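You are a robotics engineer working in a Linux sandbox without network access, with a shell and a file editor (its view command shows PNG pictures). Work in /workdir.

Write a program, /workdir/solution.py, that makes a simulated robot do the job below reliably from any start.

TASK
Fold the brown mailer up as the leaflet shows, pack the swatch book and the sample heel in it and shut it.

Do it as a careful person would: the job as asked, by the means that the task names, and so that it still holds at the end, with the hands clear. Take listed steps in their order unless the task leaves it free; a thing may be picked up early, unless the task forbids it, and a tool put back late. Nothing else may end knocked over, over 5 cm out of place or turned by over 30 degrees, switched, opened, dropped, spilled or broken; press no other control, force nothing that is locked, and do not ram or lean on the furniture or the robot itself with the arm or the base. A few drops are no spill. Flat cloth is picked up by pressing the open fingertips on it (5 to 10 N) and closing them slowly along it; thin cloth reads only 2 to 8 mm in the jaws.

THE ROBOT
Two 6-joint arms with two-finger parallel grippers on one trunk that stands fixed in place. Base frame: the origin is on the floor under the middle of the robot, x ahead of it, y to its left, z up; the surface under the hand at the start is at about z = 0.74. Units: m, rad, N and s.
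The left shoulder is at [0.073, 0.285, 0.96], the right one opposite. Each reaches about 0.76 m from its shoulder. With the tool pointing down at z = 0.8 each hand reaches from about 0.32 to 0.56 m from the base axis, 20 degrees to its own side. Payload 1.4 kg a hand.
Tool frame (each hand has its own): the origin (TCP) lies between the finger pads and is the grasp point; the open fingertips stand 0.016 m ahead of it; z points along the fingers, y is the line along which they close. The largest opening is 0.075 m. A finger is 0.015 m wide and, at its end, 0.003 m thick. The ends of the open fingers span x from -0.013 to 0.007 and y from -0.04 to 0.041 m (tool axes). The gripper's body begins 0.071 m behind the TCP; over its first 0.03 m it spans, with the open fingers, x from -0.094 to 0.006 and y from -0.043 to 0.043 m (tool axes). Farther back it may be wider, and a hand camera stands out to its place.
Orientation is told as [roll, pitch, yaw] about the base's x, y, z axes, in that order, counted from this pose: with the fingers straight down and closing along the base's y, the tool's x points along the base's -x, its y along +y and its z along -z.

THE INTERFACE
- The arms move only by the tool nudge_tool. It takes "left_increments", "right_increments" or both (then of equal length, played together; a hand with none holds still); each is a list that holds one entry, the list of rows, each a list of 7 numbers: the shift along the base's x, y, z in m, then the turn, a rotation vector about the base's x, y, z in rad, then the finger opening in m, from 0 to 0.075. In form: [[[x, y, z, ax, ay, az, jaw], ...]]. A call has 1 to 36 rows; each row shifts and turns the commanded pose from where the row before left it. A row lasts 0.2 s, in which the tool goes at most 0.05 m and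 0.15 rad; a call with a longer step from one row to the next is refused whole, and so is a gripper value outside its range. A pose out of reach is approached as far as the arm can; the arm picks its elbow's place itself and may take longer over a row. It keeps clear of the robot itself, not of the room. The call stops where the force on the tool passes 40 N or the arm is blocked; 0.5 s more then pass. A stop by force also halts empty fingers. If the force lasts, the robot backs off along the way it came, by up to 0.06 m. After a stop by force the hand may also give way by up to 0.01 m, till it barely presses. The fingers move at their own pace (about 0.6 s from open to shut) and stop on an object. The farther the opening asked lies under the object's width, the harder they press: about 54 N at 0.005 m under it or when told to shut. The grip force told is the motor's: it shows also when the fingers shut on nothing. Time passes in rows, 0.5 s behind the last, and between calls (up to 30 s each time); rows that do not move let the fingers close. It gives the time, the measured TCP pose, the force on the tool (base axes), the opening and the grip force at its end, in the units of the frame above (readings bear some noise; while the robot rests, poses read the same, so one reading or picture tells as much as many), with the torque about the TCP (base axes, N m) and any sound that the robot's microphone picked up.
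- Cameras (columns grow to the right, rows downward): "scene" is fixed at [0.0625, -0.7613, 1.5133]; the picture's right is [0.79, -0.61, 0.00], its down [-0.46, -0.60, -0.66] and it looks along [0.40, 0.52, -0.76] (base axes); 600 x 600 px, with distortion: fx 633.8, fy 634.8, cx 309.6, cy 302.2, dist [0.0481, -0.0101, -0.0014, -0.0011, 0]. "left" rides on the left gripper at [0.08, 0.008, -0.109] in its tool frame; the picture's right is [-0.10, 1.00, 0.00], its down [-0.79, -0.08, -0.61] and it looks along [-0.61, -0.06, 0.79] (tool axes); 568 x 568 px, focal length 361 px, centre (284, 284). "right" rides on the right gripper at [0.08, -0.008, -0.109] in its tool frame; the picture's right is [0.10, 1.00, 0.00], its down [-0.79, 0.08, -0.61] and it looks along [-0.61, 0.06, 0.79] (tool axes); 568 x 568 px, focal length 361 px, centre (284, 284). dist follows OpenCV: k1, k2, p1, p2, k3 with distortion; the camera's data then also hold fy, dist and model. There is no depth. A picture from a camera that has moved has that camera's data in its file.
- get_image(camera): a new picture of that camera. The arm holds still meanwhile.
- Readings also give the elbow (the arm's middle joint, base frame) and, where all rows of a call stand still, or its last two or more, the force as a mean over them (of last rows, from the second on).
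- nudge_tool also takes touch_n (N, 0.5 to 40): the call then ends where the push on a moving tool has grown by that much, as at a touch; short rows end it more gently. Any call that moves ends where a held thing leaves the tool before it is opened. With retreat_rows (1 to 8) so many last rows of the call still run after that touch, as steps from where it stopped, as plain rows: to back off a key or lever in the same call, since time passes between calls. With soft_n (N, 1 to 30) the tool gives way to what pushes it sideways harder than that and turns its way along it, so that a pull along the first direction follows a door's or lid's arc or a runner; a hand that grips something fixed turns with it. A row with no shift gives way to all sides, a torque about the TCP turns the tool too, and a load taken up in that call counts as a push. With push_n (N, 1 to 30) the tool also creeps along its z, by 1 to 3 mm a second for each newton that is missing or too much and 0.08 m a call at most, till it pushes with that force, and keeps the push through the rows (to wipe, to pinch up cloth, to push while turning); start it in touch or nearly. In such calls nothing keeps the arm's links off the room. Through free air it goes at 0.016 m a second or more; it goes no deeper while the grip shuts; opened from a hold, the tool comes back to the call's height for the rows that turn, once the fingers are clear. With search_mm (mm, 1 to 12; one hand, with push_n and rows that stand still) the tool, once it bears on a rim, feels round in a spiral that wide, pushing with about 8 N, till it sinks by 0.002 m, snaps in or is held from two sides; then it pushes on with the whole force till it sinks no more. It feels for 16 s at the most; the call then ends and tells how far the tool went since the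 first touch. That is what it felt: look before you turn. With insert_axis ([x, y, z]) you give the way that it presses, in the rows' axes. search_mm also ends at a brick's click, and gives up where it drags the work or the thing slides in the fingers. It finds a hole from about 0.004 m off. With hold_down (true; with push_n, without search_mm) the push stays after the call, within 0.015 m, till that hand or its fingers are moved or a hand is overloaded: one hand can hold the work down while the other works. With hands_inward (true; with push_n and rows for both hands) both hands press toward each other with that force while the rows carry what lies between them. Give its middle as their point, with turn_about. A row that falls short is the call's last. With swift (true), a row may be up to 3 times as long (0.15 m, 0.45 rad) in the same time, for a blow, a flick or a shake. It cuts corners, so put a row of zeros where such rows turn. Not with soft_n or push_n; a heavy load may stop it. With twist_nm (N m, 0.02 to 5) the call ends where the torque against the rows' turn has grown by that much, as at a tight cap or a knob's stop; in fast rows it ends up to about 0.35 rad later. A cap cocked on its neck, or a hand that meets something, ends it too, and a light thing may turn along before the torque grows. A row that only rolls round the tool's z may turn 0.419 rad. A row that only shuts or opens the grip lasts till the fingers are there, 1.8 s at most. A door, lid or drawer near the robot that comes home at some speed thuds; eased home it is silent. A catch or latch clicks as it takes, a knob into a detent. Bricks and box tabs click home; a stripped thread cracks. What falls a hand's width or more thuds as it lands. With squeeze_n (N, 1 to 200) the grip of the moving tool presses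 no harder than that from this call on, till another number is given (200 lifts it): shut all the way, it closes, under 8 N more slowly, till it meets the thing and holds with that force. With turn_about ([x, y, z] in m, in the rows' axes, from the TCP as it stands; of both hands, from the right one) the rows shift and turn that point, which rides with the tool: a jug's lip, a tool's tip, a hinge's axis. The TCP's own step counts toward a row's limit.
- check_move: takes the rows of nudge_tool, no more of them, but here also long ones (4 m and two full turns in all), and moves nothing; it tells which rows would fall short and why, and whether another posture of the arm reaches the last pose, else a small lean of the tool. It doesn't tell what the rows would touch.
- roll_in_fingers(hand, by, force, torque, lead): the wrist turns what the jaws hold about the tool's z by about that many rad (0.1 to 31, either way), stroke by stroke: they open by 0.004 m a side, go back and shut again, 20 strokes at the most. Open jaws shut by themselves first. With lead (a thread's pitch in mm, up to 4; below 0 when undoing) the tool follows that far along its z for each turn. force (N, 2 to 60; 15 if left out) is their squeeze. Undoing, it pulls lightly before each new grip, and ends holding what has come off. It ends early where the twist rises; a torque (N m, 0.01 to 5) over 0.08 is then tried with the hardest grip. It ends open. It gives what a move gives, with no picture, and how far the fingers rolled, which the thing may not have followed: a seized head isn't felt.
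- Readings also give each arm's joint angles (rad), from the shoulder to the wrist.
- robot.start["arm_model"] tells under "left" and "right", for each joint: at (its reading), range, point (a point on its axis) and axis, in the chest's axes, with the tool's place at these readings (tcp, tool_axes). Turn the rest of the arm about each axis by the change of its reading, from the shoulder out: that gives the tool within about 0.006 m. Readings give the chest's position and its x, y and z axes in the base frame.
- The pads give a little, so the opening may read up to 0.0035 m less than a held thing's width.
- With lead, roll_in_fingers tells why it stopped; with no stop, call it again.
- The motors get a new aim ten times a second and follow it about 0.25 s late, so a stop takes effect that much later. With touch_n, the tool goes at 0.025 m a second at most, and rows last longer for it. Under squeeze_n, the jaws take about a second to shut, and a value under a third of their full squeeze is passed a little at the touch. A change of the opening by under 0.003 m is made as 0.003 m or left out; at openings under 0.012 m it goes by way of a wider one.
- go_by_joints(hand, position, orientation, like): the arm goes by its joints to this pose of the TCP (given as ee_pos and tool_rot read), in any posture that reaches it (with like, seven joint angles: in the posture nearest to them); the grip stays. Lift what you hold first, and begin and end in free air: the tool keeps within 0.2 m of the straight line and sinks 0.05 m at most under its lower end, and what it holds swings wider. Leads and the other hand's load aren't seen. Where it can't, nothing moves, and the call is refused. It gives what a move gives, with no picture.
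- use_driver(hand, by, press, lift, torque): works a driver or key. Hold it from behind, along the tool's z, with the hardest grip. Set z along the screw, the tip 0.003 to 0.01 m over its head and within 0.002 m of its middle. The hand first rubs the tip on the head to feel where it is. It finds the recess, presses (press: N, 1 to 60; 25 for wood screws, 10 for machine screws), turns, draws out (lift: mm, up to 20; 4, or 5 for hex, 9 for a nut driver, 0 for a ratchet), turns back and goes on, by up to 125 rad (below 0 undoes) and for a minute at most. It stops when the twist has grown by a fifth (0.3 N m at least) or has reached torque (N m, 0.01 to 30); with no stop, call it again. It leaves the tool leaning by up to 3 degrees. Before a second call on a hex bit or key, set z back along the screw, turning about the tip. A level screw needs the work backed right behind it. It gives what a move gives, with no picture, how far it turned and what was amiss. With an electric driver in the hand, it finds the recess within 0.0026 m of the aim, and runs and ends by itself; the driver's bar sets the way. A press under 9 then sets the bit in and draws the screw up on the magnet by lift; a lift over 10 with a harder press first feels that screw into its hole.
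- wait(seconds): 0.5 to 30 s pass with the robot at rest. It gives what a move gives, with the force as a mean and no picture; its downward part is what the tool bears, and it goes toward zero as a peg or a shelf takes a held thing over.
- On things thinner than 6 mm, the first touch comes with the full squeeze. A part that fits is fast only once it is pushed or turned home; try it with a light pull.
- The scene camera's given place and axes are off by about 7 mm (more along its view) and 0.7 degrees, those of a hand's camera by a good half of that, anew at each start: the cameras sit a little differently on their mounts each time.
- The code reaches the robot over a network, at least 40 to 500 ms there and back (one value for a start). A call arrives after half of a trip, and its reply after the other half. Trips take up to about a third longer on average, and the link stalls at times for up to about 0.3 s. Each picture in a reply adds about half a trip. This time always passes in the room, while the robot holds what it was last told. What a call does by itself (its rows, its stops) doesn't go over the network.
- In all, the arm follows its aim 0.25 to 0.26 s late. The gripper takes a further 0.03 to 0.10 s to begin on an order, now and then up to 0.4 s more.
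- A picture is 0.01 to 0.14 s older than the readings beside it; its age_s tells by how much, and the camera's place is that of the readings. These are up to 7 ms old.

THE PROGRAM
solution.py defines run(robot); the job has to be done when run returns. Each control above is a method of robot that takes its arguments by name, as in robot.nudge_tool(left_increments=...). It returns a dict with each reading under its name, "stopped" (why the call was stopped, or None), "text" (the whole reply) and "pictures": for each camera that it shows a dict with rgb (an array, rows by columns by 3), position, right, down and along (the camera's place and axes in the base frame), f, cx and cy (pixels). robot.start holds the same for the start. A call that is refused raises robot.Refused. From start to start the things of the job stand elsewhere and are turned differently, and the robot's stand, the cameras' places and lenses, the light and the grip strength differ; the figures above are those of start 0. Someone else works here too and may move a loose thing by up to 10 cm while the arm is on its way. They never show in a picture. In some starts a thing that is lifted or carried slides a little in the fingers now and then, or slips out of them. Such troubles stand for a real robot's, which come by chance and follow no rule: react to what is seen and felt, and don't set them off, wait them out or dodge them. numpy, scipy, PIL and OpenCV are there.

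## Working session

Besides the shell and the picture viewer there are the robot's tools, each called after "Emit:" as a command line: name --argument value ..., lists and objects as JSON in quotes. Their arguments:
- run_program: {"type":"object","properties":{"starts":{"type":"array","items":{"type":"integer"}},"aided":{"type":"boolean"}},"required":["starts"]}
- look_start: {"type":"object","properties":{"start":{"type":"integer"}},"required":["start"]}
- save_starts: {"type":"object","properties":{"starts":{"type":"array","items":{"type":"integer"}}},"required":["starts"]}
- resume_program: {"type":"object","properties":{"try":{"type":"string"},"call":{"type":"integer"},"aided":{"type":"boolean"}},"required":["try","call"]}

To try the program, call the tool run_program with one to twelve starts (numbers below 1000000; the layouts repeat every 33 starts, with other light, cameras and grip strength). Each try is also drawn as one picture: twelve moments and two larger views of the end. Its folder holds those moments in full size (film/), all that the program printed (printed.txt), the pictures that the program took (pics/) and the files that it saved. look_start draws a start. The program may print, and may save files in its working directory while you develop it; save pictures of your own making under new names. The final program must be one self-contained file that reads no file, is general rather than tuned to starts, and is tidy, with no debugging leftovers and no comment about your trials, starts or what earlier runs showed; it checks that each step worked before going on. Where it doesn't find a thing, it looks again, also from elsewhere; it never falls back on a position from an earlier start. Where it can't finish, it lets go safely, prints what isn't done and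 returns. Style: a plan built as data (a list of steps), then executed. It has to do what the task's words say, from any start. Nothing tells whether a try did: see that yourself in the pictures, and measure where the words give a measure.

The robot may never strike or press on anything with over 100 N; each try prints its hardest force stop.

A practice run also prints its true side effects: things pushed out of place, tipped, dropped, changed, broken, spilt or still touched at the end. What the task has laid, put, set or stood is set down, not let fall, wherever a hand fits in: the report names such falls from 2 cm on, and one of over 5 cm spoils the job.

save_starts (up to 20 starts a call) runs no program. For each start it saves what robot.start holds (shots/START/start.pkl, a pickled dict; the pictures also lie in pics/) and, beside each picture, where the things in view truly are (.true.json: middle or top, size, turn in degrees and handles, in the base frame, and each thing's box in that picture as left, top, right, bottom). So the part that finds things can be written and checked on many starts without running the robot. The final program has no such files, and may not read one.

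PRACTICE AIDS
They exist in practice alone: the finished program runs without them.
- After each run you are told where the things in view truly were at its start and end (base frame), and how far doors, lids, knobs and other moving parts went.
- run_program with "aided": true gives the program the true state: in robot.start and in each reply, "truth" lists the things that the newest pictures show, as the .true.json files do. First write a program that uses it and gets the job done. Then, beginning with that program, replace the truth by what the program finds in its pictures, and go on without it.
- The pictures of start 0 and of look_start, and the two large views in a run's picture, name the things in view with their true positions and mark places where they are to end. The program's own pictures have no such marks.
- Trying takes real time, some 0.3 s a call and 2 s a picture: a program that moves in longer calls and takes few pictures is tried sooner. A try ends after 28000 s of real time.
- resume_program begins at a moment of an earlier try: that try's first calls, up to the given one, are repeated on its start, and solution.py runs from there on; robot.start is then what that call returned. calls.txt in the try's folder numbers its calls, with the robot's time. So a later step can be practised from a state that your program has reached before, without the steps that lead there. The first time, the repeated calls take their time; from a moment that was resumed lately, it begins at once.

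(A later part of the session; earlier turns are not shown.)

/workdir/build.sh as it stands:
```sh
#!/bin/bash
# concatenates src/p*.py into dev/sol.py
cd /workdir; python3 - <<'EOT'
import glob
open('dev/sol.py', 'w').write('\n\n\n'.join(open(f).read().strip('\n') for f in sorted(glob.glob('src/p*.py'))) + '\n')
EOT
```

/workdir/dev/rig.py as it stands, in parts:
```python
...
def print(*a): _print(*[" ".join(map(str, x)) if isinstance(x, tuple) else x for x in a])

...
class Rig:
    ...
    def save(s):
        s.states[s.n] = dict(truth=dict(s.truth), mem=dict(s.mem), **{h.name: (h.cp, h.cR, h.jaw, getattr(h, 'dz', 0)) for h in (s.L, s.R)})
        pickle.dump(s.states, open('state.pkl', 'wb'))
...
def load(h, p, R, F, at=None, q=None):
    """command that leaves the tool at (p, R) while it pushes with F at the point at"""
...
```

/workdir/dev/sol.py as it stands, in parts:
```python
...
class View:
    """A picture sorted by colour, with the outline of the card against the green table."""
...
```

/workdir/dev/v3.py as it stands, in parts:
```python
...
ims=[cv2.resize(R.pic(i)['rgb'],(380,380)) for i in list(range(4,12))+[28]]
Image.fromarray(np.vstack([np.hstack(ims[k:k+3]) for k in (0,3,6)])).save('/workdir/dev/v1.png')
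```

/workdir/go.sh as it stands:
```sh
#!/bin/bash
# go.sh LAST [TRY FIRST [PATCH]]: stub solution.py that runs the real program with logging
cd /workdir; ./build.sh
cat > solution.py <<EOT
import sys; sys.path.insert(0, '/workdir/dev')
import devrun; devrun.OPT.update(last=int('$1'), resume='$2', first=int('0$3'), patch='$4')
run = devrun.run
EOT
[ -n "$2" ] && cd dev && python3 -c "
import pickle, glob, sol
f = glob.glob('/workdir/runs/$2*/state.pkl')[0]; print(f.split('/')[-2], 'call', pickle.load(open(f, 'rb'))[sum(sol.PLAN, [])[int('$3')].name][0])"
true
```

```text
truly, at the end (base frame, m): brown mailer right wall top middle [0.402, -0.109, 0.804], turned to 92.0 degrees (shut 90.0, open 0.0); brown mailer left wall top middle [0.408, 0.092, 0.804], turned to 90.7 degrees (shut 90.0, open 0.0); brown mailer right outer wall middle [0.402, -0.112, 0.773], turned to 89.6 degrees (shut 90.0, open 0.0); brown mailer right lid wing middle [0.402, -0.101, 0.779], turned to 89.0 degrees (shut 90.0, open 0.0); brown mailer left outer wall middle [0.408, 0.095, 0.773], turned to 89.6 degrees (shut 90.0, open 0.0); brown mailer left lid wing middle [0.408, 0.084, 0.779], turned to 89.1 degrees (shut 90.0, open 0.0); brown mailer left inner wall middle [0.408, 0.088, 0.773], turned to 88.6 degrees (shut 90.0, open 0.0); brown mailer lid middle [0.405, -0.009, 0.802], turned to 90.9 degrees (shut 90.0, open 0.0); brown mailer front wall middle [0.341, -0.007, 0.773], turned to 89.2 degrees (shut 90.0, open 0.0); brown mailer back wall middle [0.469, -0.01, 0.773], turned to 91.2 degrees (shut 90.0, open 0.0); orange t-shirt middle [0.634, 0.337, 0.78], its own corners (two of the hem, then the upper outer ends) [[0.625, 0.437, 0.743], [0.652, 0.333, 0.742], [0.5, 0.413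, 0.754], [0.693, 0.412, 0.741]], the middle of its top edge [0.602, 0.231, 0.743], 12% lying open
truly, parts that move: brown mailer right front ear turns from 90 (shut) to 0 (open) degrees: -0 at the start, -2.9 to 161.5 on the way, 89.6 at the end; brown mailer left outer wall turns from 90 (shut) to 0 (open) degrees: 0 at the start, 0 to 90.4 on the way, 89.6 at the end; brown mailer left wall top turns from 90 (shut) to 0 (open) degrees: 0 at the start, 0 to 98.1 on the way, 90.7 at the end; brown mailer left front ear turns from 90 (shut) to 0 (open) degrees: -0 at the start, -2.7 to 156.3 on the way, 89.6 at the end; brown mailer left inner wall turns from 90 (shut) to 0 (open) degrees: 0 at the start, 0 to 105.8 on the way, 88.6 at the end; brown mailer right outer wall turns from 90 (shut) to 0 (open) degrees: 0 at the start, 0 to 90.4 on the way, 89.6 at the end; brown mailer right wall top turns from 90 (shut) to 0 (open) degrees: 0 at the start, 0 to 98.3 on the way, 92 at the end; brown mailer right inner wall turns from 90 (shut) to 0 (open) degrees: 0 at the start, 0 to 108.9 on the way, 87.4 at the end
The mailer is folded, packed and shut.

start 103: the program ran to its end; ended at 978 s after 529 calls; force stops 0; side effects: none; picture: runs/106_start103/film.png
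truly, at the start (base frame, m): brown mailer middle [0.454, -0.177, 0.741], turned -54.0 degrees; swatch book middle [0.528, 0.163, 0.748], turned 100.0 degrees; brown mailer inside top [0.457, -0.175, 0.743], turned -54.0 degrees; sample heel middle [0.469, -0.51, 0.748], turned -14.0 degrees; brown mailer right front ear middle [0.452, -0.337, 0.741], turned to -0.0 degrees (shut 90.0, open 0.0); brown mailer front wall middle [0.376, -0.233, 0.741], turned to 0.0 degrees (shut 90.0, open 0.0); brown mailer right outer wall middle [0.532, -0.287, 0.741], turned to 0.0 degrees (shut 90.0, open 0.0); brown mailer right wall top middle [0.552, -0.315, 0.741], turned to 0.0 degrees (shut 90.0, open 0.0); brown mailer left front ear middle [0.302, -0.128, 0.741], turned to -0.0 degrees (shut 90.0, open 0.0); brown mailer right inner wall middle [0.572, -0.343, 0.741], turned to 0.0 degrees (shut 90.0, open 0.0); brown mailer left outer wall middle [0.375, -0.067, 0.741], turned to 0.0 degrees (shut 90.0, open 0.0); brown mailer right back ear middle [0.605, -0.227, 0.741], turned to 0.0 degrees (shut 90.0, open 0.0); brown mailer back wall middle [0.531, -0.122, 0.741], turned to -0.0 degrees (shut 90.0, open 0.0); brown mailer left wall top middle [0.355, -0.039, 0.741], turned to 0.0 degrees (shut 90.0, open 0.0); brown mailer left inner wall middle [0.335, -0.011, 0.741], turned to 0.0 degrees (shut 90.0, open 0.0); brown mailer left back ear middle [0.455, -0.018, 0.741], turned to 0.0 degrees (shut 90.0, open 0.0)
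truly, at the end (base frame, m): brown mailer middle [0.466, 0.003, 0.741], turned -89.0 degrees; swatch book middle [0.465, 0.038, 0.751], turned -179.0 degrees; brown mailer inside top [0.47, 0.003, 0.743], turned -89.0 degrees; sample heel middle [0.459, -0.026, 0.751], turned 1.0 degrees; brown mailer left lid wing middle [0.53, 0.119, 0.868], turned to 0.2 degrees (shut 90.0, open 0.0); brown mailer right lid wing middle [0.538, -0.111, 0.868], turned to -7.8 degrees (shut 90.0, open 0.0); brown mailer left wall top middle [0.464, 0.103, 0.804], turned to 91.1 degrees (shut 90.0, open 0.0); brown mailer right wall top middle [0.468, -0.098, 0.804], turned to 91.7 degrees (shut 90.0, open 0.0); brown mailer left outer wall middle [0.464, 0.106, 0.773], turned to 89.6 degrees (shut 90.0, open 0.0); brown mailer right outer wall middle [0.468, -0.101, 0.773], turned to 89.6 degrees (shut 90.0, open 0.0); brown mailer left inner wall middle [0.464, 0.099, 0.773], turned to 88.2 degrees (shut 90.0, open 0.0); brown mailer right inner wall middle [0.468, -0.094, 0.773], turned to 87.6 degrees (shut 90.0, open 0.0); brown mailer tuck flap middle [0.535, 0.004, 0.957], turned to 0.3 degrees (shut 90.0, open 0.0); brown mailer left back ear middle [0.5, 0.103, 0.772], turned to 89.6 degrees (shut 90.0, open 0.0); brown mailer right back ear middle [0.503, -0.097, 0.772], turned to 89.6 degrees (shut 90.0, open 0.0); brown mailer lid middle [0.532, 0.004, 0.867], turned to -0.9 degrees (shut 90.0, open 0.0)
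truly, parts that move: brown mailer right front ear turns from 90 (shut) to 0 (open) degrees: -0 at the start, -3.6 to 163.9 on the way, 89.6 at the end; brown mailer front wall turns from 90 (shut) to 0 (open) degrees: 0 at the start, 0 to 136.3 on the way, 90.1 at the end; brown mailer right outer wall turns from 90 (shut) to 0 (open) degrees: 0 at the start, 0 to 90.4 on the way, 89.6 at the end; brown mailer right wall top turns from 90 (shut) to 0 (open) degrees: 0 at the start, 0 to 99.8 on the way, 91.7 at the end; brown mailer left front ear turns from 90 (shut) to 0 (open) degrees: -0 at the start, -3.5 to 162.6 on the way, 89.6 at the end; brown mailer right inner wall turns from 90 (shut) to 0 (open) degrees: 0 at the start, 0 to 108.1 on the way, 87.6 at the end; brown mailer left outer wall turns from 90 (shut) to 0 (open) degrees: 0 at the start, 0 to 90.5 on the way, 89.6 at the end; brown mailer right back ear turns from 90 (shut) to 0 (open) degrees: 0 at the start, -69.3 to 148.6 on the way, 89.6 at the end
Could not pack the swatch book: the swatch book is out of reach.
Not done: pack the swatch book; fold the tuck flap; fold the right lid wing; fold the left lid wing; draw the mailer nearer; tuck the wings and the flap in; press the lid shut

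start 106: the program ran to its end; ended at 1660 s after 803 calls; force stops 1, the hardest at 44 N; side effects: none; picture: runs/106_start106/film.png
truly, at the start (base frame, m): brown mailer middle [0.437, -0.184, 0.741], turned -98.0 degrees; swatch book middle [0.385, 0.15, 0.748], turned 1.0 degrees; brown mailer inside top [0.441, -0.185, 0.743], turned -98.0 degrees; sample heel middle [0.413, -0.53, 0.748], turned -20.0 degrees; brown mailer left front ear middle [0.361, -0.044, 0.741], turned to -0.0 degrees (shut 90.0, open 0.0); brown mailer front wall middle [0.342, -0.171, 0.741], turned to 0.0 degrees (shut 90.0, open 0.0); brown mailer left outer wall middle [0.455, -0.05, 0.741], turned to 0.0 degrees (shut 90.0, open 0.0); brown mailer left wall top middle [0.46, -0.016, 0.741], turned to 0.0 degrees (shut 90.0, open 0.0); brown mailer left inner wall middle [0.464, 0.018, 0.741], turned to 0.0 degrees (shut 90.0, open 0.0); brown mailer left back ear middle [0.548, -0.07, 0.741], turned to 0.0 degrees (shut 90.0, open 0.0); brown mailer right inner wall middle [0.409, -0.386, 0.741], turned to 0.0 degrees (shut 90.0, open 0.0); brown mailer right front ear middle [0.326, -0.299, 0.741], turned to -0.0 degrees (shut 90.0, open 0.0); brown mailer right wall top middle [0.414, -0.352, 0.741], turned to 0.0 degrees (shut 90.0, open 0.0); brown mailer back wall middle [0.531, -0.197, 0.741], turned to -0.0 degrees (shut 90.0, open 0.0); brown mailer right outer wall middle [0.418, -0.318, 0.741], turned to 0.0 degrees (shut 90.0, open 0.0); brown mailer left lid wing middle [0.641, -0.096, 0.741], turned to 0.0 degrees (shut 90.0, open 0.0)
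truly, at the end (base frame, m): brown mailer right wall top middle [0.416, -0.098, 0.804], turned to 92.6 degrees (shut 90.0, open 0.0); brown mailer left wall top middle [0.419, 0.103, 0.804], turned to 92.1 degrees (shut 90.0, open 0.0); brown mailer right outer wall middle [0.416, -0.101, 0.773], turned to 89.6 degrees (shut 90.0, open 0.0); brown mailer right lid wing middle [0.416, -0.09, 0.779], turned to 89.0 degrees (shut 90.0, open 0.0); brown mailer right inner wall middle [0.417, -0.094, 0.773], turned to 86.8 degrees (shut 90.0, open 0.0); brown mailer left outer wall middle [0.419, 0.106, 0.773], turned to 89.6 degrees (shut 90.0, open 0.0); brown mailer left lid wing middle [0.419, 0.095, 0.779], turned to 89.1 degrees (shut 90.0, open 0.0); brown mailer left inner wall middle [0.419, 0.099, 0.773], turned to 87.3 degrees (shut 90.0, open 0.0); brown mailer lid middle [0.418, 0.002, 0.802], turned to 90.9 degrees (shut 90.0, open 0.0); brown mailer front wall middle [0.353, 0.003, 0.773], turned to 89.2 degrees (shut 90.0, open 0.0); brown mailer back wall middle [0.481, 0.001, 0.773], turned to 91.2 degrees (shut 90.0, open 0.0); orange t-shirt middle [0.682, 0.292, 0.782], its own corners (two of the hem, then the upper outer ends) [[0.674, 0.387, 0.744], [0.702, 0.283, 0.742], [0.552, 0.372, 0.752], [0.742, 0.362, 0.741]], the middle of its top edge [0.651, 0.183, 0.744], 12% lying open
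truly, parts that move: brown mailer left front ear turns from 90 (shut) to 0 (open) degrees: -0 at the start, -4.2 to 162.8 on the way, 89.5 at the end; brown mailer front wall turns from 90 (shut) to 0 (open) degrees: 0 at the start, 0 to 136.7 on the way, 89.2 at the end; brown mailer left outer wall turns from 90 (shut) to 0 (open) degrees: 0 at the start, 0 to 90.5 on the way, 89.6 at the end; brown mailer left wall top turns from 90 (shut) to 0 (open) degrees: 0 at the start, 0 to 98.1 on the way, 92.1 at the end; brown mailer left inner wall turns from 90 (shut) to 0 (open) degrees: 0 at the start, 0 to 106.9 on the way, 87.3 at the end; brown mailer left back ear turns from 90 (shut) to 0 (open) degrees: 0 at the start, -67.8 to 145.9 on the way, 89.6 at the end; brown mailer right inner wall turns from 90 (shut) to 0 (open) degrees: 0 at the start, 0 to 108.8 on the way, 86.8 at the end; brown mailer right front ear turns from 90 (shut) to 0 (open) degrees: -0 at the start, -4.2 to 161.4 on the way, 89.6 at the end
The mailer is folded, packed and shut.

start 108: the program ran to its end; ended at 1340 s after 609 calls; force stops 0; side effects: none; picture: runs/106_start108/film.png
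truly, at the start (base frame, m): brown mailer middle [0.409, -0.107, 0.741], turned -122.0 degrees; swatch book middle [0.386, 0.213, 0.748], turned -176.0 degrees; brown mailer inside top [0.412, -0.109, 0.743], turned -122.0 degrees; sample heel middle [0.424, -0.457, 0.748], turned -2.0 degrees; brown mailer right inner wall middle [0.301, -0.28, 0.741], turned to 0.0 degrees (shut 90.0, open 0.0); brown mailer right back ear middle [0.421, -0.266, 0.741], turned to 0.0 degrees (shut 90.0, open 0.0); brown mailer right wall top middle [0.319, -0.251, 0.741], turned to 0.0 degrees (shut 90.0, open 0.0); brown mailer right outer wall middle [0.337, -0.221, 0.741], turned to 0.0 degrees (shut 90.0, open 0.0); brown mailer right lid wing middle [0.509, -0.306, 0.741], turned to 0.0 degrees (shut 90.0, open 0.0); brown mailer left front ear middle [0.398, 0.052, 0.741], turned to -0.0 degrees (shut 90.0, open 0.0); brown mailer front wall middle [0.328, -0.056, 0.741], turned to 0.0 degrees (shut 90.0, open 0.0); brown mailer right front ear middle [0.261, -0.166, 0.741], turned to -0.0 degrees (shut 90.0, open 0.0); brown mailer back wall middle [0.49, -0.158, 0.741], turned to -0.0 degrees (shut 90.0, open 0.0); brown mailer left outer wall middle [0.481, 0.008, 0.741], turned to 0.0 degrees (shut 90.0, open 0.0); brown mailer lid middle [0.57, -0.207, 0.741], turned to 0.0 degrees (shut 90.0, open 0.0); brown mailer left wall top middle [0.499, 0.037, 0.741], turned to 0.0 degrees (shut 90.0, open 0.0)
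truly, at the end (base frame, m): brown mailer right wall top middle [0.434, -0.105, 0.804], turned to 90.6 degrees (shut 90.0, open 0.0); brown mailer left wall top middle [0.438, 0.096, 0.804], turned to 91.2 degrees (shut 90.0, open 0.0); brown mailer right outer wall middle [0.434, -0.108, 0.773], turned to 89.6 degrees (shut 90.0, open 0.0); brown mailer right lid wing middle [0.434, -0.097, 0.779], turned to 89.1 degrees (shut 90.0, open 0.0); brown mailer left outer wall middle [0.438, 0.099, 0.773], turned to 89.6 degrees (shut 90.0, open 0.0); brown mailer left lid wing middle [0.437, 0.088, 0.779], turned to 89.1 degrees (shut 90.0, open 0.0); brown mailer left inner wall middle [0.438, 0.092, 0.773], turned to 88.2 degrees (shut 90.0, open 0.0); brown mailer lid middle [0.436, -0.004, 0.802], turned to 90.9 degrees (shut 90.0, open 0.0); brown mailer front wall middle [0.371, -0.003, 0.773], turned to 89.2 degrees (shut 90.0, open 0.0); brown mailer back wall middle [0.499, -0.006, 0.773], turned to 91.2 degrees (shut 90.0, open 0.0); orange t-shirt middle [0.683, 0.393, 0.784], its own corners (two of the hem, then the upper outer ends) [[0.675, 0.487, 0.744], [0.702, 0.383, 0.742], [0.554, 0.474, 0.752], [0.742, 0.462, 0.741]], the middle of its top edge [0.651, 0.283, 0.744], 12% lying open
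truly, parts that move: brown mailer right inner wall turns from 90 (shut) to 0 (open) degrees: 0 at the start, 0 to 109.2 on the way, 88.7 at the end; brown mailer right back ear turns from 90 (shut) to 0 (open) degrees: 0 at the start, -68.7 to 149.9 on the way, 89.6 at the end; brown mailer right wall top turns from 90 (shut) to 0 (open) degrees: 0 at the start, 0 to 98.3 on the way, 90.6 at the end; brown mailer right outer wall turns from 90 (shut) to 0 (open) degrees: 0 at the start, 0 to 90.4 on the way, 89.6 at the end; brown mailer right lid wing turns from 90 (shut) to 0 (open) degrees: 0 at the start, -38.3 to 146.4 on the way, 89.1 at the end; brown mailer left front ear turns from 90 (shut) to 0 (open) degrees: -0 at the start, -4 to 160.5 on the way, 89.6 at the end; brown mailer front wall turns from 90 (shut) to 0 (open) degrees: 0 at the start, 0 to 136.6 on the way, 89.2 at the end; brown mailer right front ear turns from 90 (shut) to 0 (open) degrees: -0 at the start, -4 to 166.1 on the way, 89.6 at the end
The mailer is folded, packed and shut.

start 109: the program ran to its end; ended at 1221 s after 675 calls; force stops 0; side effects: none; picture: runs/106_start109/film.png
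truly, at the start (base frame, m): brown mailer middle [0.451, -0.124, 0.741], turned -53.0 degrees; swatch book middle [0.407, 0.247, 0.748], turned -86.0 degrees; brown mailer inside top [0.455, -0.122, 0.743], turned -53.0 degrees; sample heel middle [0.388, -0.466, 0.748], turned -10.0 degrees; brown mailer left inner wall middle [0.33, 0.04, 0.741], turned to 0.0 degrees (shut 90.0, open 0.0); brown mailer left wall top middle [0.35, 0.012, 0.741], turned to 0.0 degrees (shut 90.0, open 0.0); brown mailer left outer wall middle [0.371, -0.016, 0.741], turned to 0.0 degrees (shut 90.0, open 0.0); brown mailer left front ear middle [0.299, -0.077, 0.741], turned to -0.0 degrees (shut 90.0, open 0.0); brown mailer front wall middle [0.375, -0.181, 0.741], turned to 0.0 degrees (shut 90.0, open 0.0); brown mailer right front ear middle [0.453, -0.284, 0.741], turned to -0.0 degrees (shut 90.0, open 0.0); brown mailer left back ear middle [0.45, 0.035, 0.741], turned to 0.0 degrees (shut 90.0, open 0.0); brown mailer right outer wall middle [0.532, -0.232, 0.741], turned to 0.0 degrees (shut 90.0, open 0.0); brown mailer right wall top middle [0.553, -0.26, 0.741], turned to 0.0 degrees (shut 90.0, open 0.0); brown mailer right inner wall middle [0.573, -0.288, 0.741], turned to 0.0 degrees (shut 90.0, open 0.0); brown mailer left lid wing middle [0.535, 0.082, 0.741], turned to 0.0 degrees (shut 90.0, open 0.0); brown mailer back wall middle [0.528, -0.067, 0.741], turned to -0.0 degrees (shut 90.0, open 0.0)
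truly, at the end (base frame, m): brown mailer right wall top middle [0.423, -0.108, 0.804], turned to 91.6 degrees (shut 90.0, open 0.0); brown mailer left wall top middle [0.423, 0.092, 0.804], turned to 91.0 degrees (shut 90.0, open 0.0); brown mailer right outer wall middle [0.423, -0.112, 0.773], turned to 89.6 degrees (shut 90.0, open 0.0); brown mailer right lid wing middle [0.423, -0.101, 0.779], turned to 89.1 degrees (shut 90.0, open 0.0); brown mailer right inner wall middle [0.423, -0.105, 0.773], turned to 87.8 degrees (shut 90.0, open 0.0); brown mailer left outer wall middle [0.423, 0.095, 0.773], turned to 89.6 degrees (shut 90.0, open 0.0); brown mailer left lid wing middle [0.423, 0.084, 0.779], turned to 89.1 degrees (shut 90.0, open 0.0); brown mailer lid middle [0.423, -0.008, 0.802], turned to 90.9 degrees (shut 90.0, open 0.0); brown mailer front wall middle [0.358, -0.008, 0.773], turned to 89.2 degrees (shut 90.0, open 0.0); brown mailer back wall middle [0.486, -0.008, 0.773], turned to 91.2 degrees (shut 90.0, open 0.0); orange t-shirt middle [0.683, 0.393, 0.784], its own corners (two of the hem, then the upper outer ends) [[0.675, 0.487, 0.744], [0.702, 0.383, 0.742], [0.554, 0.474, 0.752], [0.742, 0.462, 0.741]], the middle of its top edge [0.651, 0.283, 0.744], 12% lying open
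truly, parts that move: brown mailer left inner wall turns from 90 (shut) to 0 (open) degrees: 0 at the start, 0 to 108.3 on the way, 88.4 at the end; brown mailer left wall top turns from 90 (shut) to 0 (open) degrees: 0 at the start, 0 to 98.1 on the way, 91 at the end; brown mailer left outer wall turns from 90 (shut) to 0 (open) degrees: 0 at the start, 0 to 90.5 on the way, 89.6 at the end; brown mailer left front ear turns from 90 (shut) to 0 (open) degrees: -0 at the start, -2.8 to 159.9 on the way, 89.6 at the end; brown mailer front wall turns from 90 (shut) to 0 (open) degrees: 0 at the start, 0 to 135.9 on the way, 89.2 at the end; brown mailer right front ear turns from 90 (shut) to 0 (open) degrees: -0 at the start, -2.8 to 165.5 on the way, 89.6 at the end; brown mailer left back ear turns from 90 (shut) to 0 (open) degrees: 0 at the start, -53.6 to 144.4 on the way, 89.6 at the end; brown mailer right outer wall turns from 90 (shut) to 0 (open) degrees: 0 at the start, 0 to 90.4 on the way, 89.6 at the end
The mailer is folded, packed and shut.
```

```bash
cd /workdir; ls runs/106_start129 | head; head -5 runs/106_start129/calls.txt | cut -c1-300; ls runs/106_start129/pics | wc -l; cat dev/devrun.py
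```

```text
calls.txt
film
film.png
pics
printed.txt
solution.py
1 3.8 s nudge_tool
2 4.2 s get_image
3 8.3 s nudge_tool
4 8.7 s get_image
5 9.3 s get_image
792
"""runs dev/sol.py with truth logging, state pickling and resume"""
import sys, pickle, inspect, time, traceback, glob
import numpy as np, cv2, sol
from sol import *
np.set_printoptions(precision=1, suppress=True, linewidth=200)
OPT = dict(big=22, force=False, resume=None, first=0, last=99, patch=None)
def short(n): return ''.join(w[0] for w in n.split('_')) if '_' in n else n
class Proxy:
    def __init__(s, robot):
        s.r, s.Refused, s.n, s.T, s.fresh = robot, robot.Refused, 0, {}, set(); s.start = s.take(dict(robot.start)); s.pics = []; s.clock = 0
    def take(s, r):
        L = r.pop('truth', None) or []; s.clock = r.get('clock', getattr(s, 'clock', 0))
        N = {t['name'].replace('brown mailer ', '').replace('lid wing', 'wing').replace('tuck ', '').replace('wall top', 'top').replace(' wall', '').replace(' ', '_'): t for t in L}
        s.T.update(N); s.fresh = set(N); return r
    def __getattr__(s, name):
        def call(**k):
            s.n += 1; r = s.take(dict(getattr(s.r, name)(**k)))
            if name == 'get_image': s.pics.append(k['camera'])
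            if 'left_force' in r: s.last = r
            if r.get('stopped') or 'short by' in r['text']: log('  STOP', r.get('stopped'), *[str(v)[-160:] for kk, v in r.items() if kk != 'text' and 'short by' in str(v)], show=True)
            if r.get('heard'): log('  HEARD', r['heard'])
            return r
        return call
    def angles(s): return {k: t['now'] for k, t in s.T.items() if 'now' in t}
    def pose(s):
        m = s.T.get('brown_mailer'); return np.array([m['centre'][0] * 1000, m['centre'][1] * 1000, (m['yaw'] + 270) % 360 - 180]) if m else np.zeros(3)
LOG = None
def log(*a, show=False):
    t = ' '.join(map(str, a)); LOG.write(t + '\n'); LOG.flush()
    if show: print(t[:170])
I = lambda v: ','.join('%d' % round(x) for x in v)
def run(robot):
    global LOG
    LOG = open('log.txt', 'w'); P = Proxy(robot); states = {}; seen = {}; looks = []
    if OPT['patch']: __import__(OPT['patch'])
    if OPT['resume']:
        states = pickle.load(open(glob.glob('/workdir/runs/%s*/state.pkl' % OPT['resume'])[0], 'rb')); name = OPT.get('state') or sum(sol.PLAN, [])[OPT['first']].name
        P.n, P.T, data = states[name]; job = pickle.loads(data); job.body.robot = P; job.places = dict(zip((BOOK, HEEL), job.places.values())); states = {k: v for k, v in states.items() if v[0] <= P.n}; job.home = getattr(job, 'home', None) or {n + '_inner' for n in getattr(job, 'clicked', ())}
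    else: job = Job(P)
    def changes():
        out = []
        for k, v in P.angles().items():
            if abs(v - seen.get(k, 0)) > 1.5: out.append('%s=%.0f' % (short(k), v)); seen[k] = v
        if apart(P.pose(), seen.get('pose', ZERO)) > 2.5: seen['pose'] = P.pose(); out.append('@' + I(P.pose()))
        for k in ('swatch_book', 'sample_heel'):
            c = np.r_[np.multiply(P.T[k]['centre'], 1000), P.T[k]['yaw'], P.T[k].get('tilt', 0)] if k in P.T else np.zeros(5)
            if np.abs(c - seen.get(k, 0)).max() > 2.5: seen[k] = c; out.append(k[-4:] + '=' + I(c))
        t = P.T.get('brown_mailer', {}).get('tilt', 0)
        return ' '.join(out) + (' TILT%d' % t if t > 1 else '')
    def where(): f = [f for f in inspect.stack(0)[2:] if f.function not in ('move', 'swing', 'enter', 'leave', 'follow')][0]; return '%s:%d' % (f.function, f.lineno - f.frame.f_code.co_firstlineno)
    _move, _wait, _look, _carry, _views, _let = Body.move, Body.wait, Job.look, sol.attempt, Job.views, sol.let_go
    def move(s, paths, **o):
        try: _move(s, paths, **o)
        finally:
            t = ''
            for a, keys in paths.items():
                if job.pose is not None and o.get('step', 0) < 40:
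                    h = job.hand(a.name); want = (a.true_pose(a.chain(keys[-1].joints)[:2])[0] - h.origin) @ h.axes
                    rot = np.degrees(rotation_vector(a.reading[1] @ a.chain(keys[-1].joints)[1].T)) @ h.axes * a.side
                    t += ' %s[%s e%s g%.1f%s%s]' % (a.name[0], I(h.tip()), I(h.tip() - want), a.gap, (' r' + I(rot)) * bool(np.abs(rot).max() > 3), (' F' + I(np.array(P.last[a.name + '_force']) @ h.axes) + ' S%d' % P.last[a.name + '_finger_force']) * bool(OPT.get('force')))
            for a in s.arms.values():
                F = np.array(P.last[a.name + '_force'])
                if np.linalg.norm(F) > OPT['big'] and job.pose is not None and np.linalg.norm(F - seen.get(a.name, 0)) > 3: t += ' F%s%s=%d' % (a.name[0], I(F @ job.hand(a.name).axes), np.linalg.norm(F)); seen[a.name] = F
            c = changes()
            if c or t: log(' #%d %s%s %s' % (P.n, where(), t, c))
    def wait(s, t): _wait(s, t); log(' #%d wait %s %s' % (P.n, t, changes()))
    def views(s): V = _views(s); looks.append(dict(n=P.n, pose=s.pose, angles=dict(s.angles), cams=[(c, v.eye, v.axes) for c, v in zip(P.pics[-len(V):], V)], pic=len(P.pics), truth=(P.pose(), P.angles()))); return V
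    def look(s, expected=(), *more):
        try: return _look(s, expected, *more)
        finally:
            A = P.angles(); looks[-1].update(expected=dict(expected), fit=(s.pose, dict(s.angles)))
            log(' #%d LOOK%d %s' % (P.n, len(looks) - 1, 'd' + I(s.pose - P.pose())), ' '.join('%s=%.0f(%.0f)' % (short(k), v, A.get(k, 0)) for k, v in s.angles.items() if k in expected or abs(v - A.get(k, 0)) > 5), changes())
    def let_go(job): log('  TROUBLE', sys.exc_info()[1], show=True); _let(job)
    STEPS = sum(sol.PLAN, []); begun = []
    def carry(step, job):
        i = [s.name for s in STEPS].index(step.name)
        if i < OPT['first'] and not begun: return None
        if step.name not in begun: job.body.robot = None; states[step.name] = (P.n, dict(P.T), pickle.dumps(job)); job.body.robot = P
        elif step.done(job): return None
        begun.append(step.name); pickle.dump(states, open('state.pkl', 'wb')); pickle.dump(looks, open('looks.pkl', 'wb'))
        if i > OPT['last']: raise SystemExit
        log('== %d %s (#%d, %.0f s)' % (i, step.name, P.n, P.clock)); problem = _carry(step, job)
        if problem: log('  MISS', i, step.name, show=True)
        return problem
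    Body.move, Body.wait, Job.look, Job.views, sol.let_go, sol.attempt = move, wait, look, views, let_go, carry
    try:
        for stage in sol.PLAN:
            failure = sol.carry_out(stage, job)
            if failure: log('FAILED', failure[0].name, failure[1], show=True); _let(job); break
        else: log('DONE', show=True)
    except SystemExit: pass
    except Exception: log(traceback.format_exc()); print(traceback.format_exc()[-500:])
    pickle.dump(looks, open('looks.pkl', 'wb')); log('END #%d' % P.n, ' '.join('%s=%.0f' % (short(k), v) for k, v in sorted(P.angles().items()) if abs(v) > 2), show=True)
```

View /workdir/runs/106_start129/film.png

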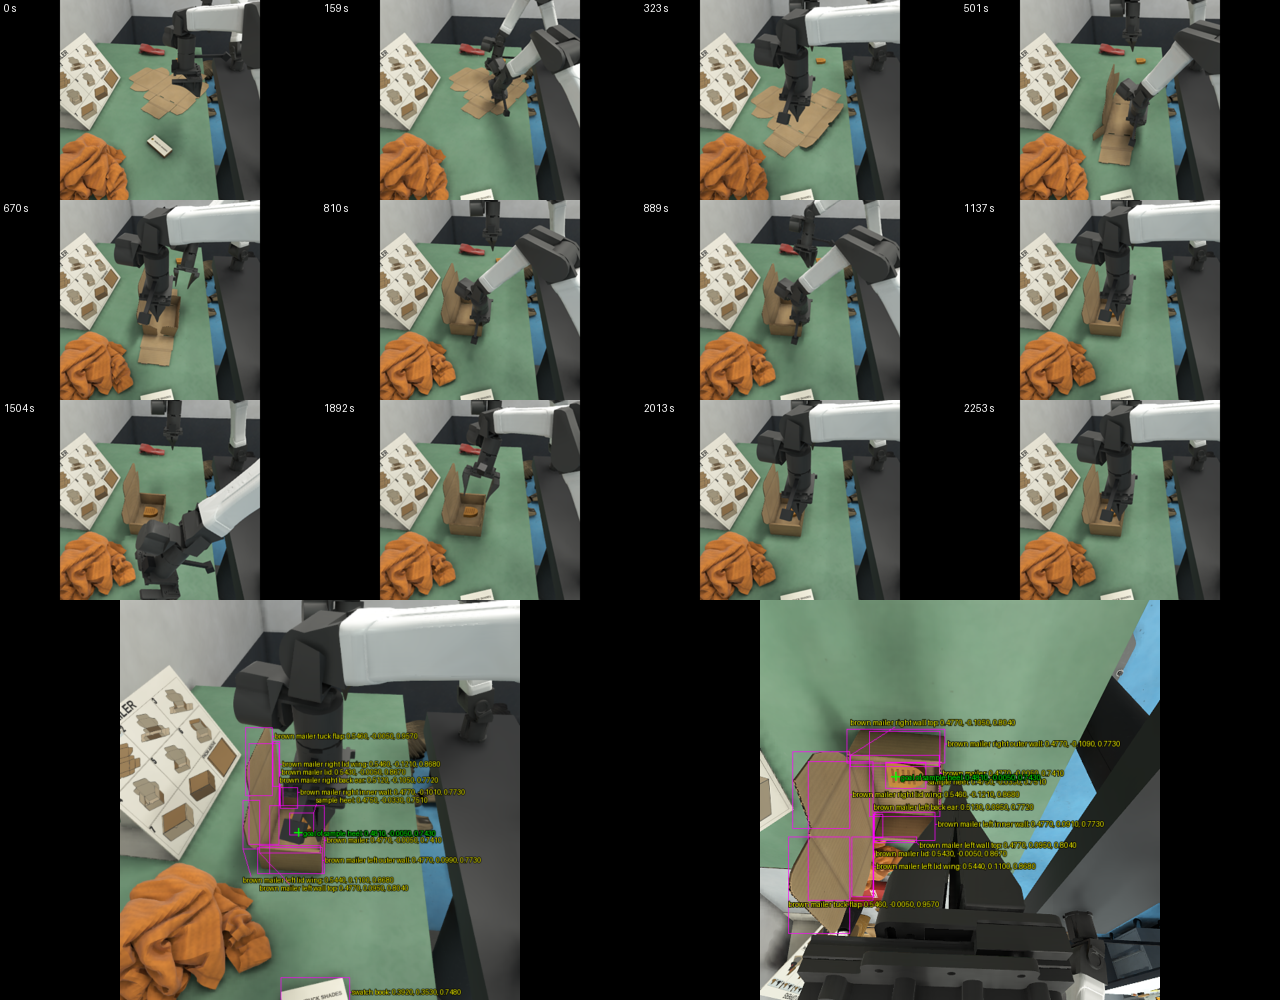

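```bash
cd /workdir/runs/106_start129; ls pics | grep png | awk -F_ '{printf "%s%s ", $1, substr($2,1,1)}' | fold -w 200 | head -12; grep -v "nudge_tool\|get_image\|wait" calls.txt | head -20 | tr '\n' ';'; cat pics/014_left.json | head -c 900; echo; grep -h -o '"name": "[a-z -]*shirt"[^}]*' /workdir/shots/30/pics/*.true.json | cut -c1-300; python3 - <<'E'
import json,glob
for f in glob.glob('/workdir/shots/30/pics/*.true.json'):
    for t in json.load(open(f)):
        if 'mailer' not in t['name']: print(f[-20:], {k:t[k] for k in ('name','centre','size') if k in t})
E
```

```text
000l 000r 000s 002s 004l 005r 007s 011l 014l 016l 019l 021l 024l 026l 029l 031l 034l 036l 039l 042l 046r 048r 051r 053r 056r 058r 061r 063r 066r 068r 070r 073r 075r 078s 085l 096l 1000l 1002l 1004l 10
06l 1008l 1009r 1010s 1012l 1014l 1016l 1018l 1020l 1022l 1030l 1033l 1035l 1037l 1039l 1041l 1043l 1049l 1052l 1054l 1056l 1058l 1060l 1062l 1069l 1072l 1074l 1076l 1078l 1080l 1082l 1088l 1091l 1093
l 1095l 1097l 1099l 1101l 1107l 1110l 1112l 1114l 1116l 1118l 1120l 1122l 1123r 1124s 1126l 1128l 1130l 1132l 1134l 1136l 115l 116r 117s 124l 125r 126s 133l 134r 135s 137r 138s 141r 142s 156r 157s 160
r 161s 164r 165s 178l 179r 180s 182r 183s 186r 187s 199l 200r 201s 207l 208r 209s 211r 212s 215r 216s 222r 223s 226r 227s 230r 231s 242r 243s 246r 247s 252r 253s 260r 261s 262r 263s 271r 272s 278l 279
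s 284l 285s 292l 293s 294l 295s 302l 303s 304l 305s 314l 315s 320l 321s 326l 327s 340l 341s 342l 343s 362l 363s 369r 370s 375r 376s 381r 382s 383r 384s 397r 398s 399r 400s 419r 420s 431r 437l 438s 445
r 453l 456l 458l 460l 462l 465l 467l 473l 476l 478l 480l 482l 484l 486l 493l 496l 498l 500l 502l 504l 506l 512l 515l 517l 520l 522l 524l 526l 532l 535l 537l 539l 541l 543l 545l 547l 548r 549s 551l 553
l 555l 557l 559l 561l 569l 572l 574l 576l 578l 580l 582l 589l 592l 594l 596l 598l 600l 602l 608l 611l 613l 616l 618l 620l 622l 628l 631l 633l 635l 637l 639l 641l 647l 651l 653l 655l 657l 659l 661l 663
l 664r 665s 667l 669l 671l 673l 675l 677l 685l 688l 690l 692l 694l 696l 698l 705l 708l 710l 712l 714l 716l 718l 724l 727l 729l 731l 733l 735l 737l 744l 747l 749l 751l 753l 755l 757l 763l 766l 768l 770
l 772l 774l 776l 778l 779r 780s 782l 784l 786l 788l 790l 792l 800l 803l 805l 807l 809l 811l 813l 819l 822l 825l 827l 829l 831l 833l 839l 842l 844l 846l 848l 850l 852l 858l 861l 863l 865l 867l 870l 872
l 878l 881l 883l 885l 887l 889l 891l 893l 894r 895s 897l 899l 901l 903l 905l 907l 915l 918l 920l 922l 924l 926l 928l 934l 937l 939l 941l 943l 945l 948l 954l 957l 959l 961l 963l 965l 967l 973l 976l 978
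l 980l 982l 984l 986l 992l 996l 998l 64 122.1 s check_move;65 122.5 s check_move;390 903.3 s check_move;391 903.6 s check_move;392 904.0 s check_move;393 904.5 s check_move;412 941.6 s check_move;413 942.2 s check_move;414 942.6 s check_move;415 943.0 s check_move;433 981.4 s check_move;434 981.8 s check_move;452 1020.0 s check_move;453 1020.4 s check_move;471 1058.1 s check_move;472 1058.6 s check_move;490 1097.0 s check_move;491 1097.4 s check_move;525 1161.2 s check_move;526 1161.6 s check_move;{"position": [0.4695, 0.309, 0.9776], "right": [0.5282, -0.3774, 0.7606], "down": [-0.8437, -0.1316, 0.5205], "along": [-0.0964, -0.9167, -0.3879], "f": 361.1, "cx": 284.0, "cy": 284.0, "age_s": 0.025}Traceback (most recent call last):
  File "<stdin>", line 4, in <module>
TypeError: string indices must be integers, not 'str'
```

```bash
cd /workdir/dev; cat > mont.py <<'E'
"""mont.py RUN SIZE COLS n n n...: montage of a run's pictures by file number -> dev/v1.png; suffix c = colour classes"""
import sys, glob, json, numpy as np, cv2, sol
from PIL import Image
run, size, cols = sys.argv[1], int(sys.argv[2]), int(sys.argv[3]); ims = []
for a in sys.argv[4:]:
    if ':' in a: run, a = a.split(':')
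    f = glob.glob('/workdir/runs/%s/pics/%03d_*.png' % (run, int(a.rstrip('c'))))[0]; rgb = np.array(Image.open(f).convert('RGB'))
    if a.endswith('c'):
        v = sol.View(dict(json.load(open(f[:-3] + 'json')), rgb=rgb)); rgb = np.zeros_like(rgb)
        for k, c in dict(table=(0, 120, 0), card=(150, 110, 60), orange=(255, 120, 0), white=(255, 255, 255)).items(): rgb[v.colours[k]] = c
    im = cv2.resize(rgb, (size, size), interpolation=cv2.INTER_AREA); cv2.putText(im, a, (4, size - 8), 0, .6, (255, 255, 0), 2); ims.append(im)
while len(ims) % cols: ims.append(ims[0] * 0)
Image.fromarray(np.vstack([np.hstack(ims[k:k + cols]) for k in range(0, len(ims), cols)])).save('/workdir/dev/v1.png')
E
python3 mont.py 106_start129 330 4 96 96c 453 453c 456 460 462 465 473 473c 493 512; python3 - <<'E'
import json,glob
for f in glob.glob('/workdir/shots/30/pics/*.true.json'):
    d=json.load(open(f)); d=d.get('things',d)
    for t in d:
        if 'mailer' not in t['name']: print(f[-20:], {k:t[k] for k in ('name','centre','size') if k in t})
E
grep -l "work shirt" -r /workdir/shots/*/pics/*.json | head; ./../go.sh 99
```

```text
/000_scene.true.json {'name': 'swatch book', 'centre': [0.412, 0.152, 0.748], 'size': [0.1, 0.044, 0.017]}
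/000_scene.true.json {'name': 'sample heel', 'centre': [0.351, -0.558, 0.748], 'size': [0.064, 0.056, 0.017]}
/000_right.true.json {'name': 'swatch book', 'centre': [0.412, 0.152, 0.748], 'size': [0.1, 0.044, 0.017]}
/000_right.true.json {'name': 'sample heel', 'centre': [0.351, -0.558, 0.748], 'size': [0.064, 0.056, 0.017]}
s/000_left.true.json {'name': 'swatch book', 'centre': [0.412, 0.152, 0.748], 'size': [0.1, 0.044, 0.017]}
s/000_left.true.json {'name': 'sample heel', 'centre': [0.351, -0.558, 0.748], 'size': [0.064, 0.056, 0.017]}
```

View /workdir/dev/v1.png

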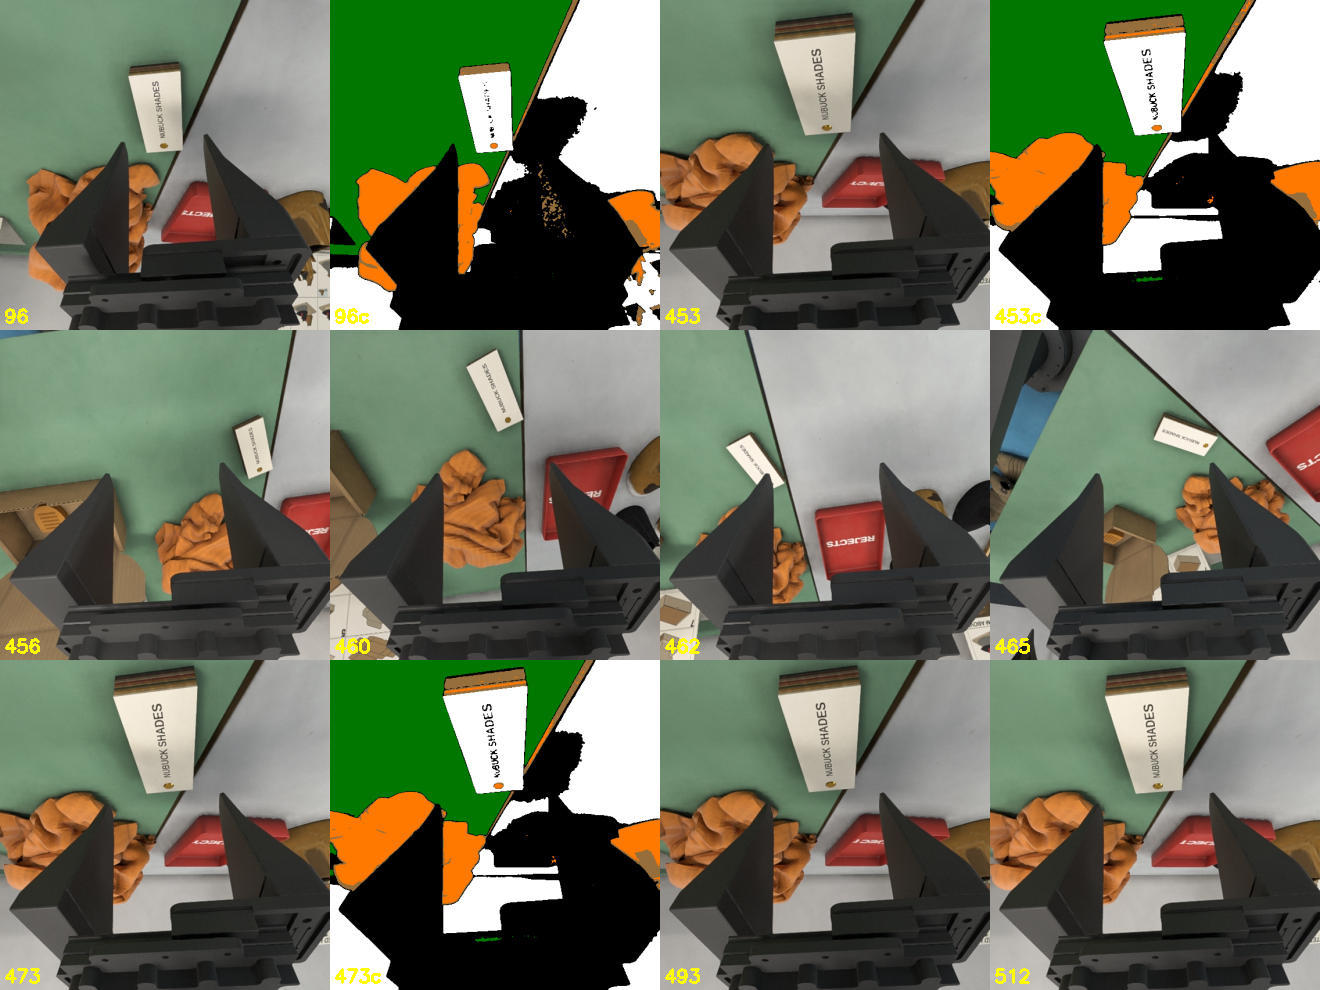

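```bash
cd /workdir/runs/106_start129/film; python3 - <<'E'
from PIL import Image
import glob, numpy as np
F=sorted(glob.glob('*.png')); print(F, Image.open(F[0]).size)
ims=[np.array(Image.open(f).convert('RGB')) for f in F]
h,w=ims[0].shape[:2]
ims=[np.array(Image.fromarray(i[int(h*.45):, :int(w*.7)]).resize((330,260))) for i in ims]
Image.fromarray(np.vstack([np.hstack(ims[k:k+4]) for k in (0,4,8)])).save('/workdir/dev/v2.png')
E
cd /workdir/dev; python3 mont.py 106_start129 400 3 31 34 36 456 458 460 1126 1128 1130
```

```text
['00_0s.png', '01_159s.png', '02_323s.png', '03_501s.png', '04_670s.png', '05_810s.png', '06_889s.png', '07_1137s.png', '08_1504s.png', '09_1892s.png', '10_2013s.png', '11_2253s.png'] (640, 400)
```

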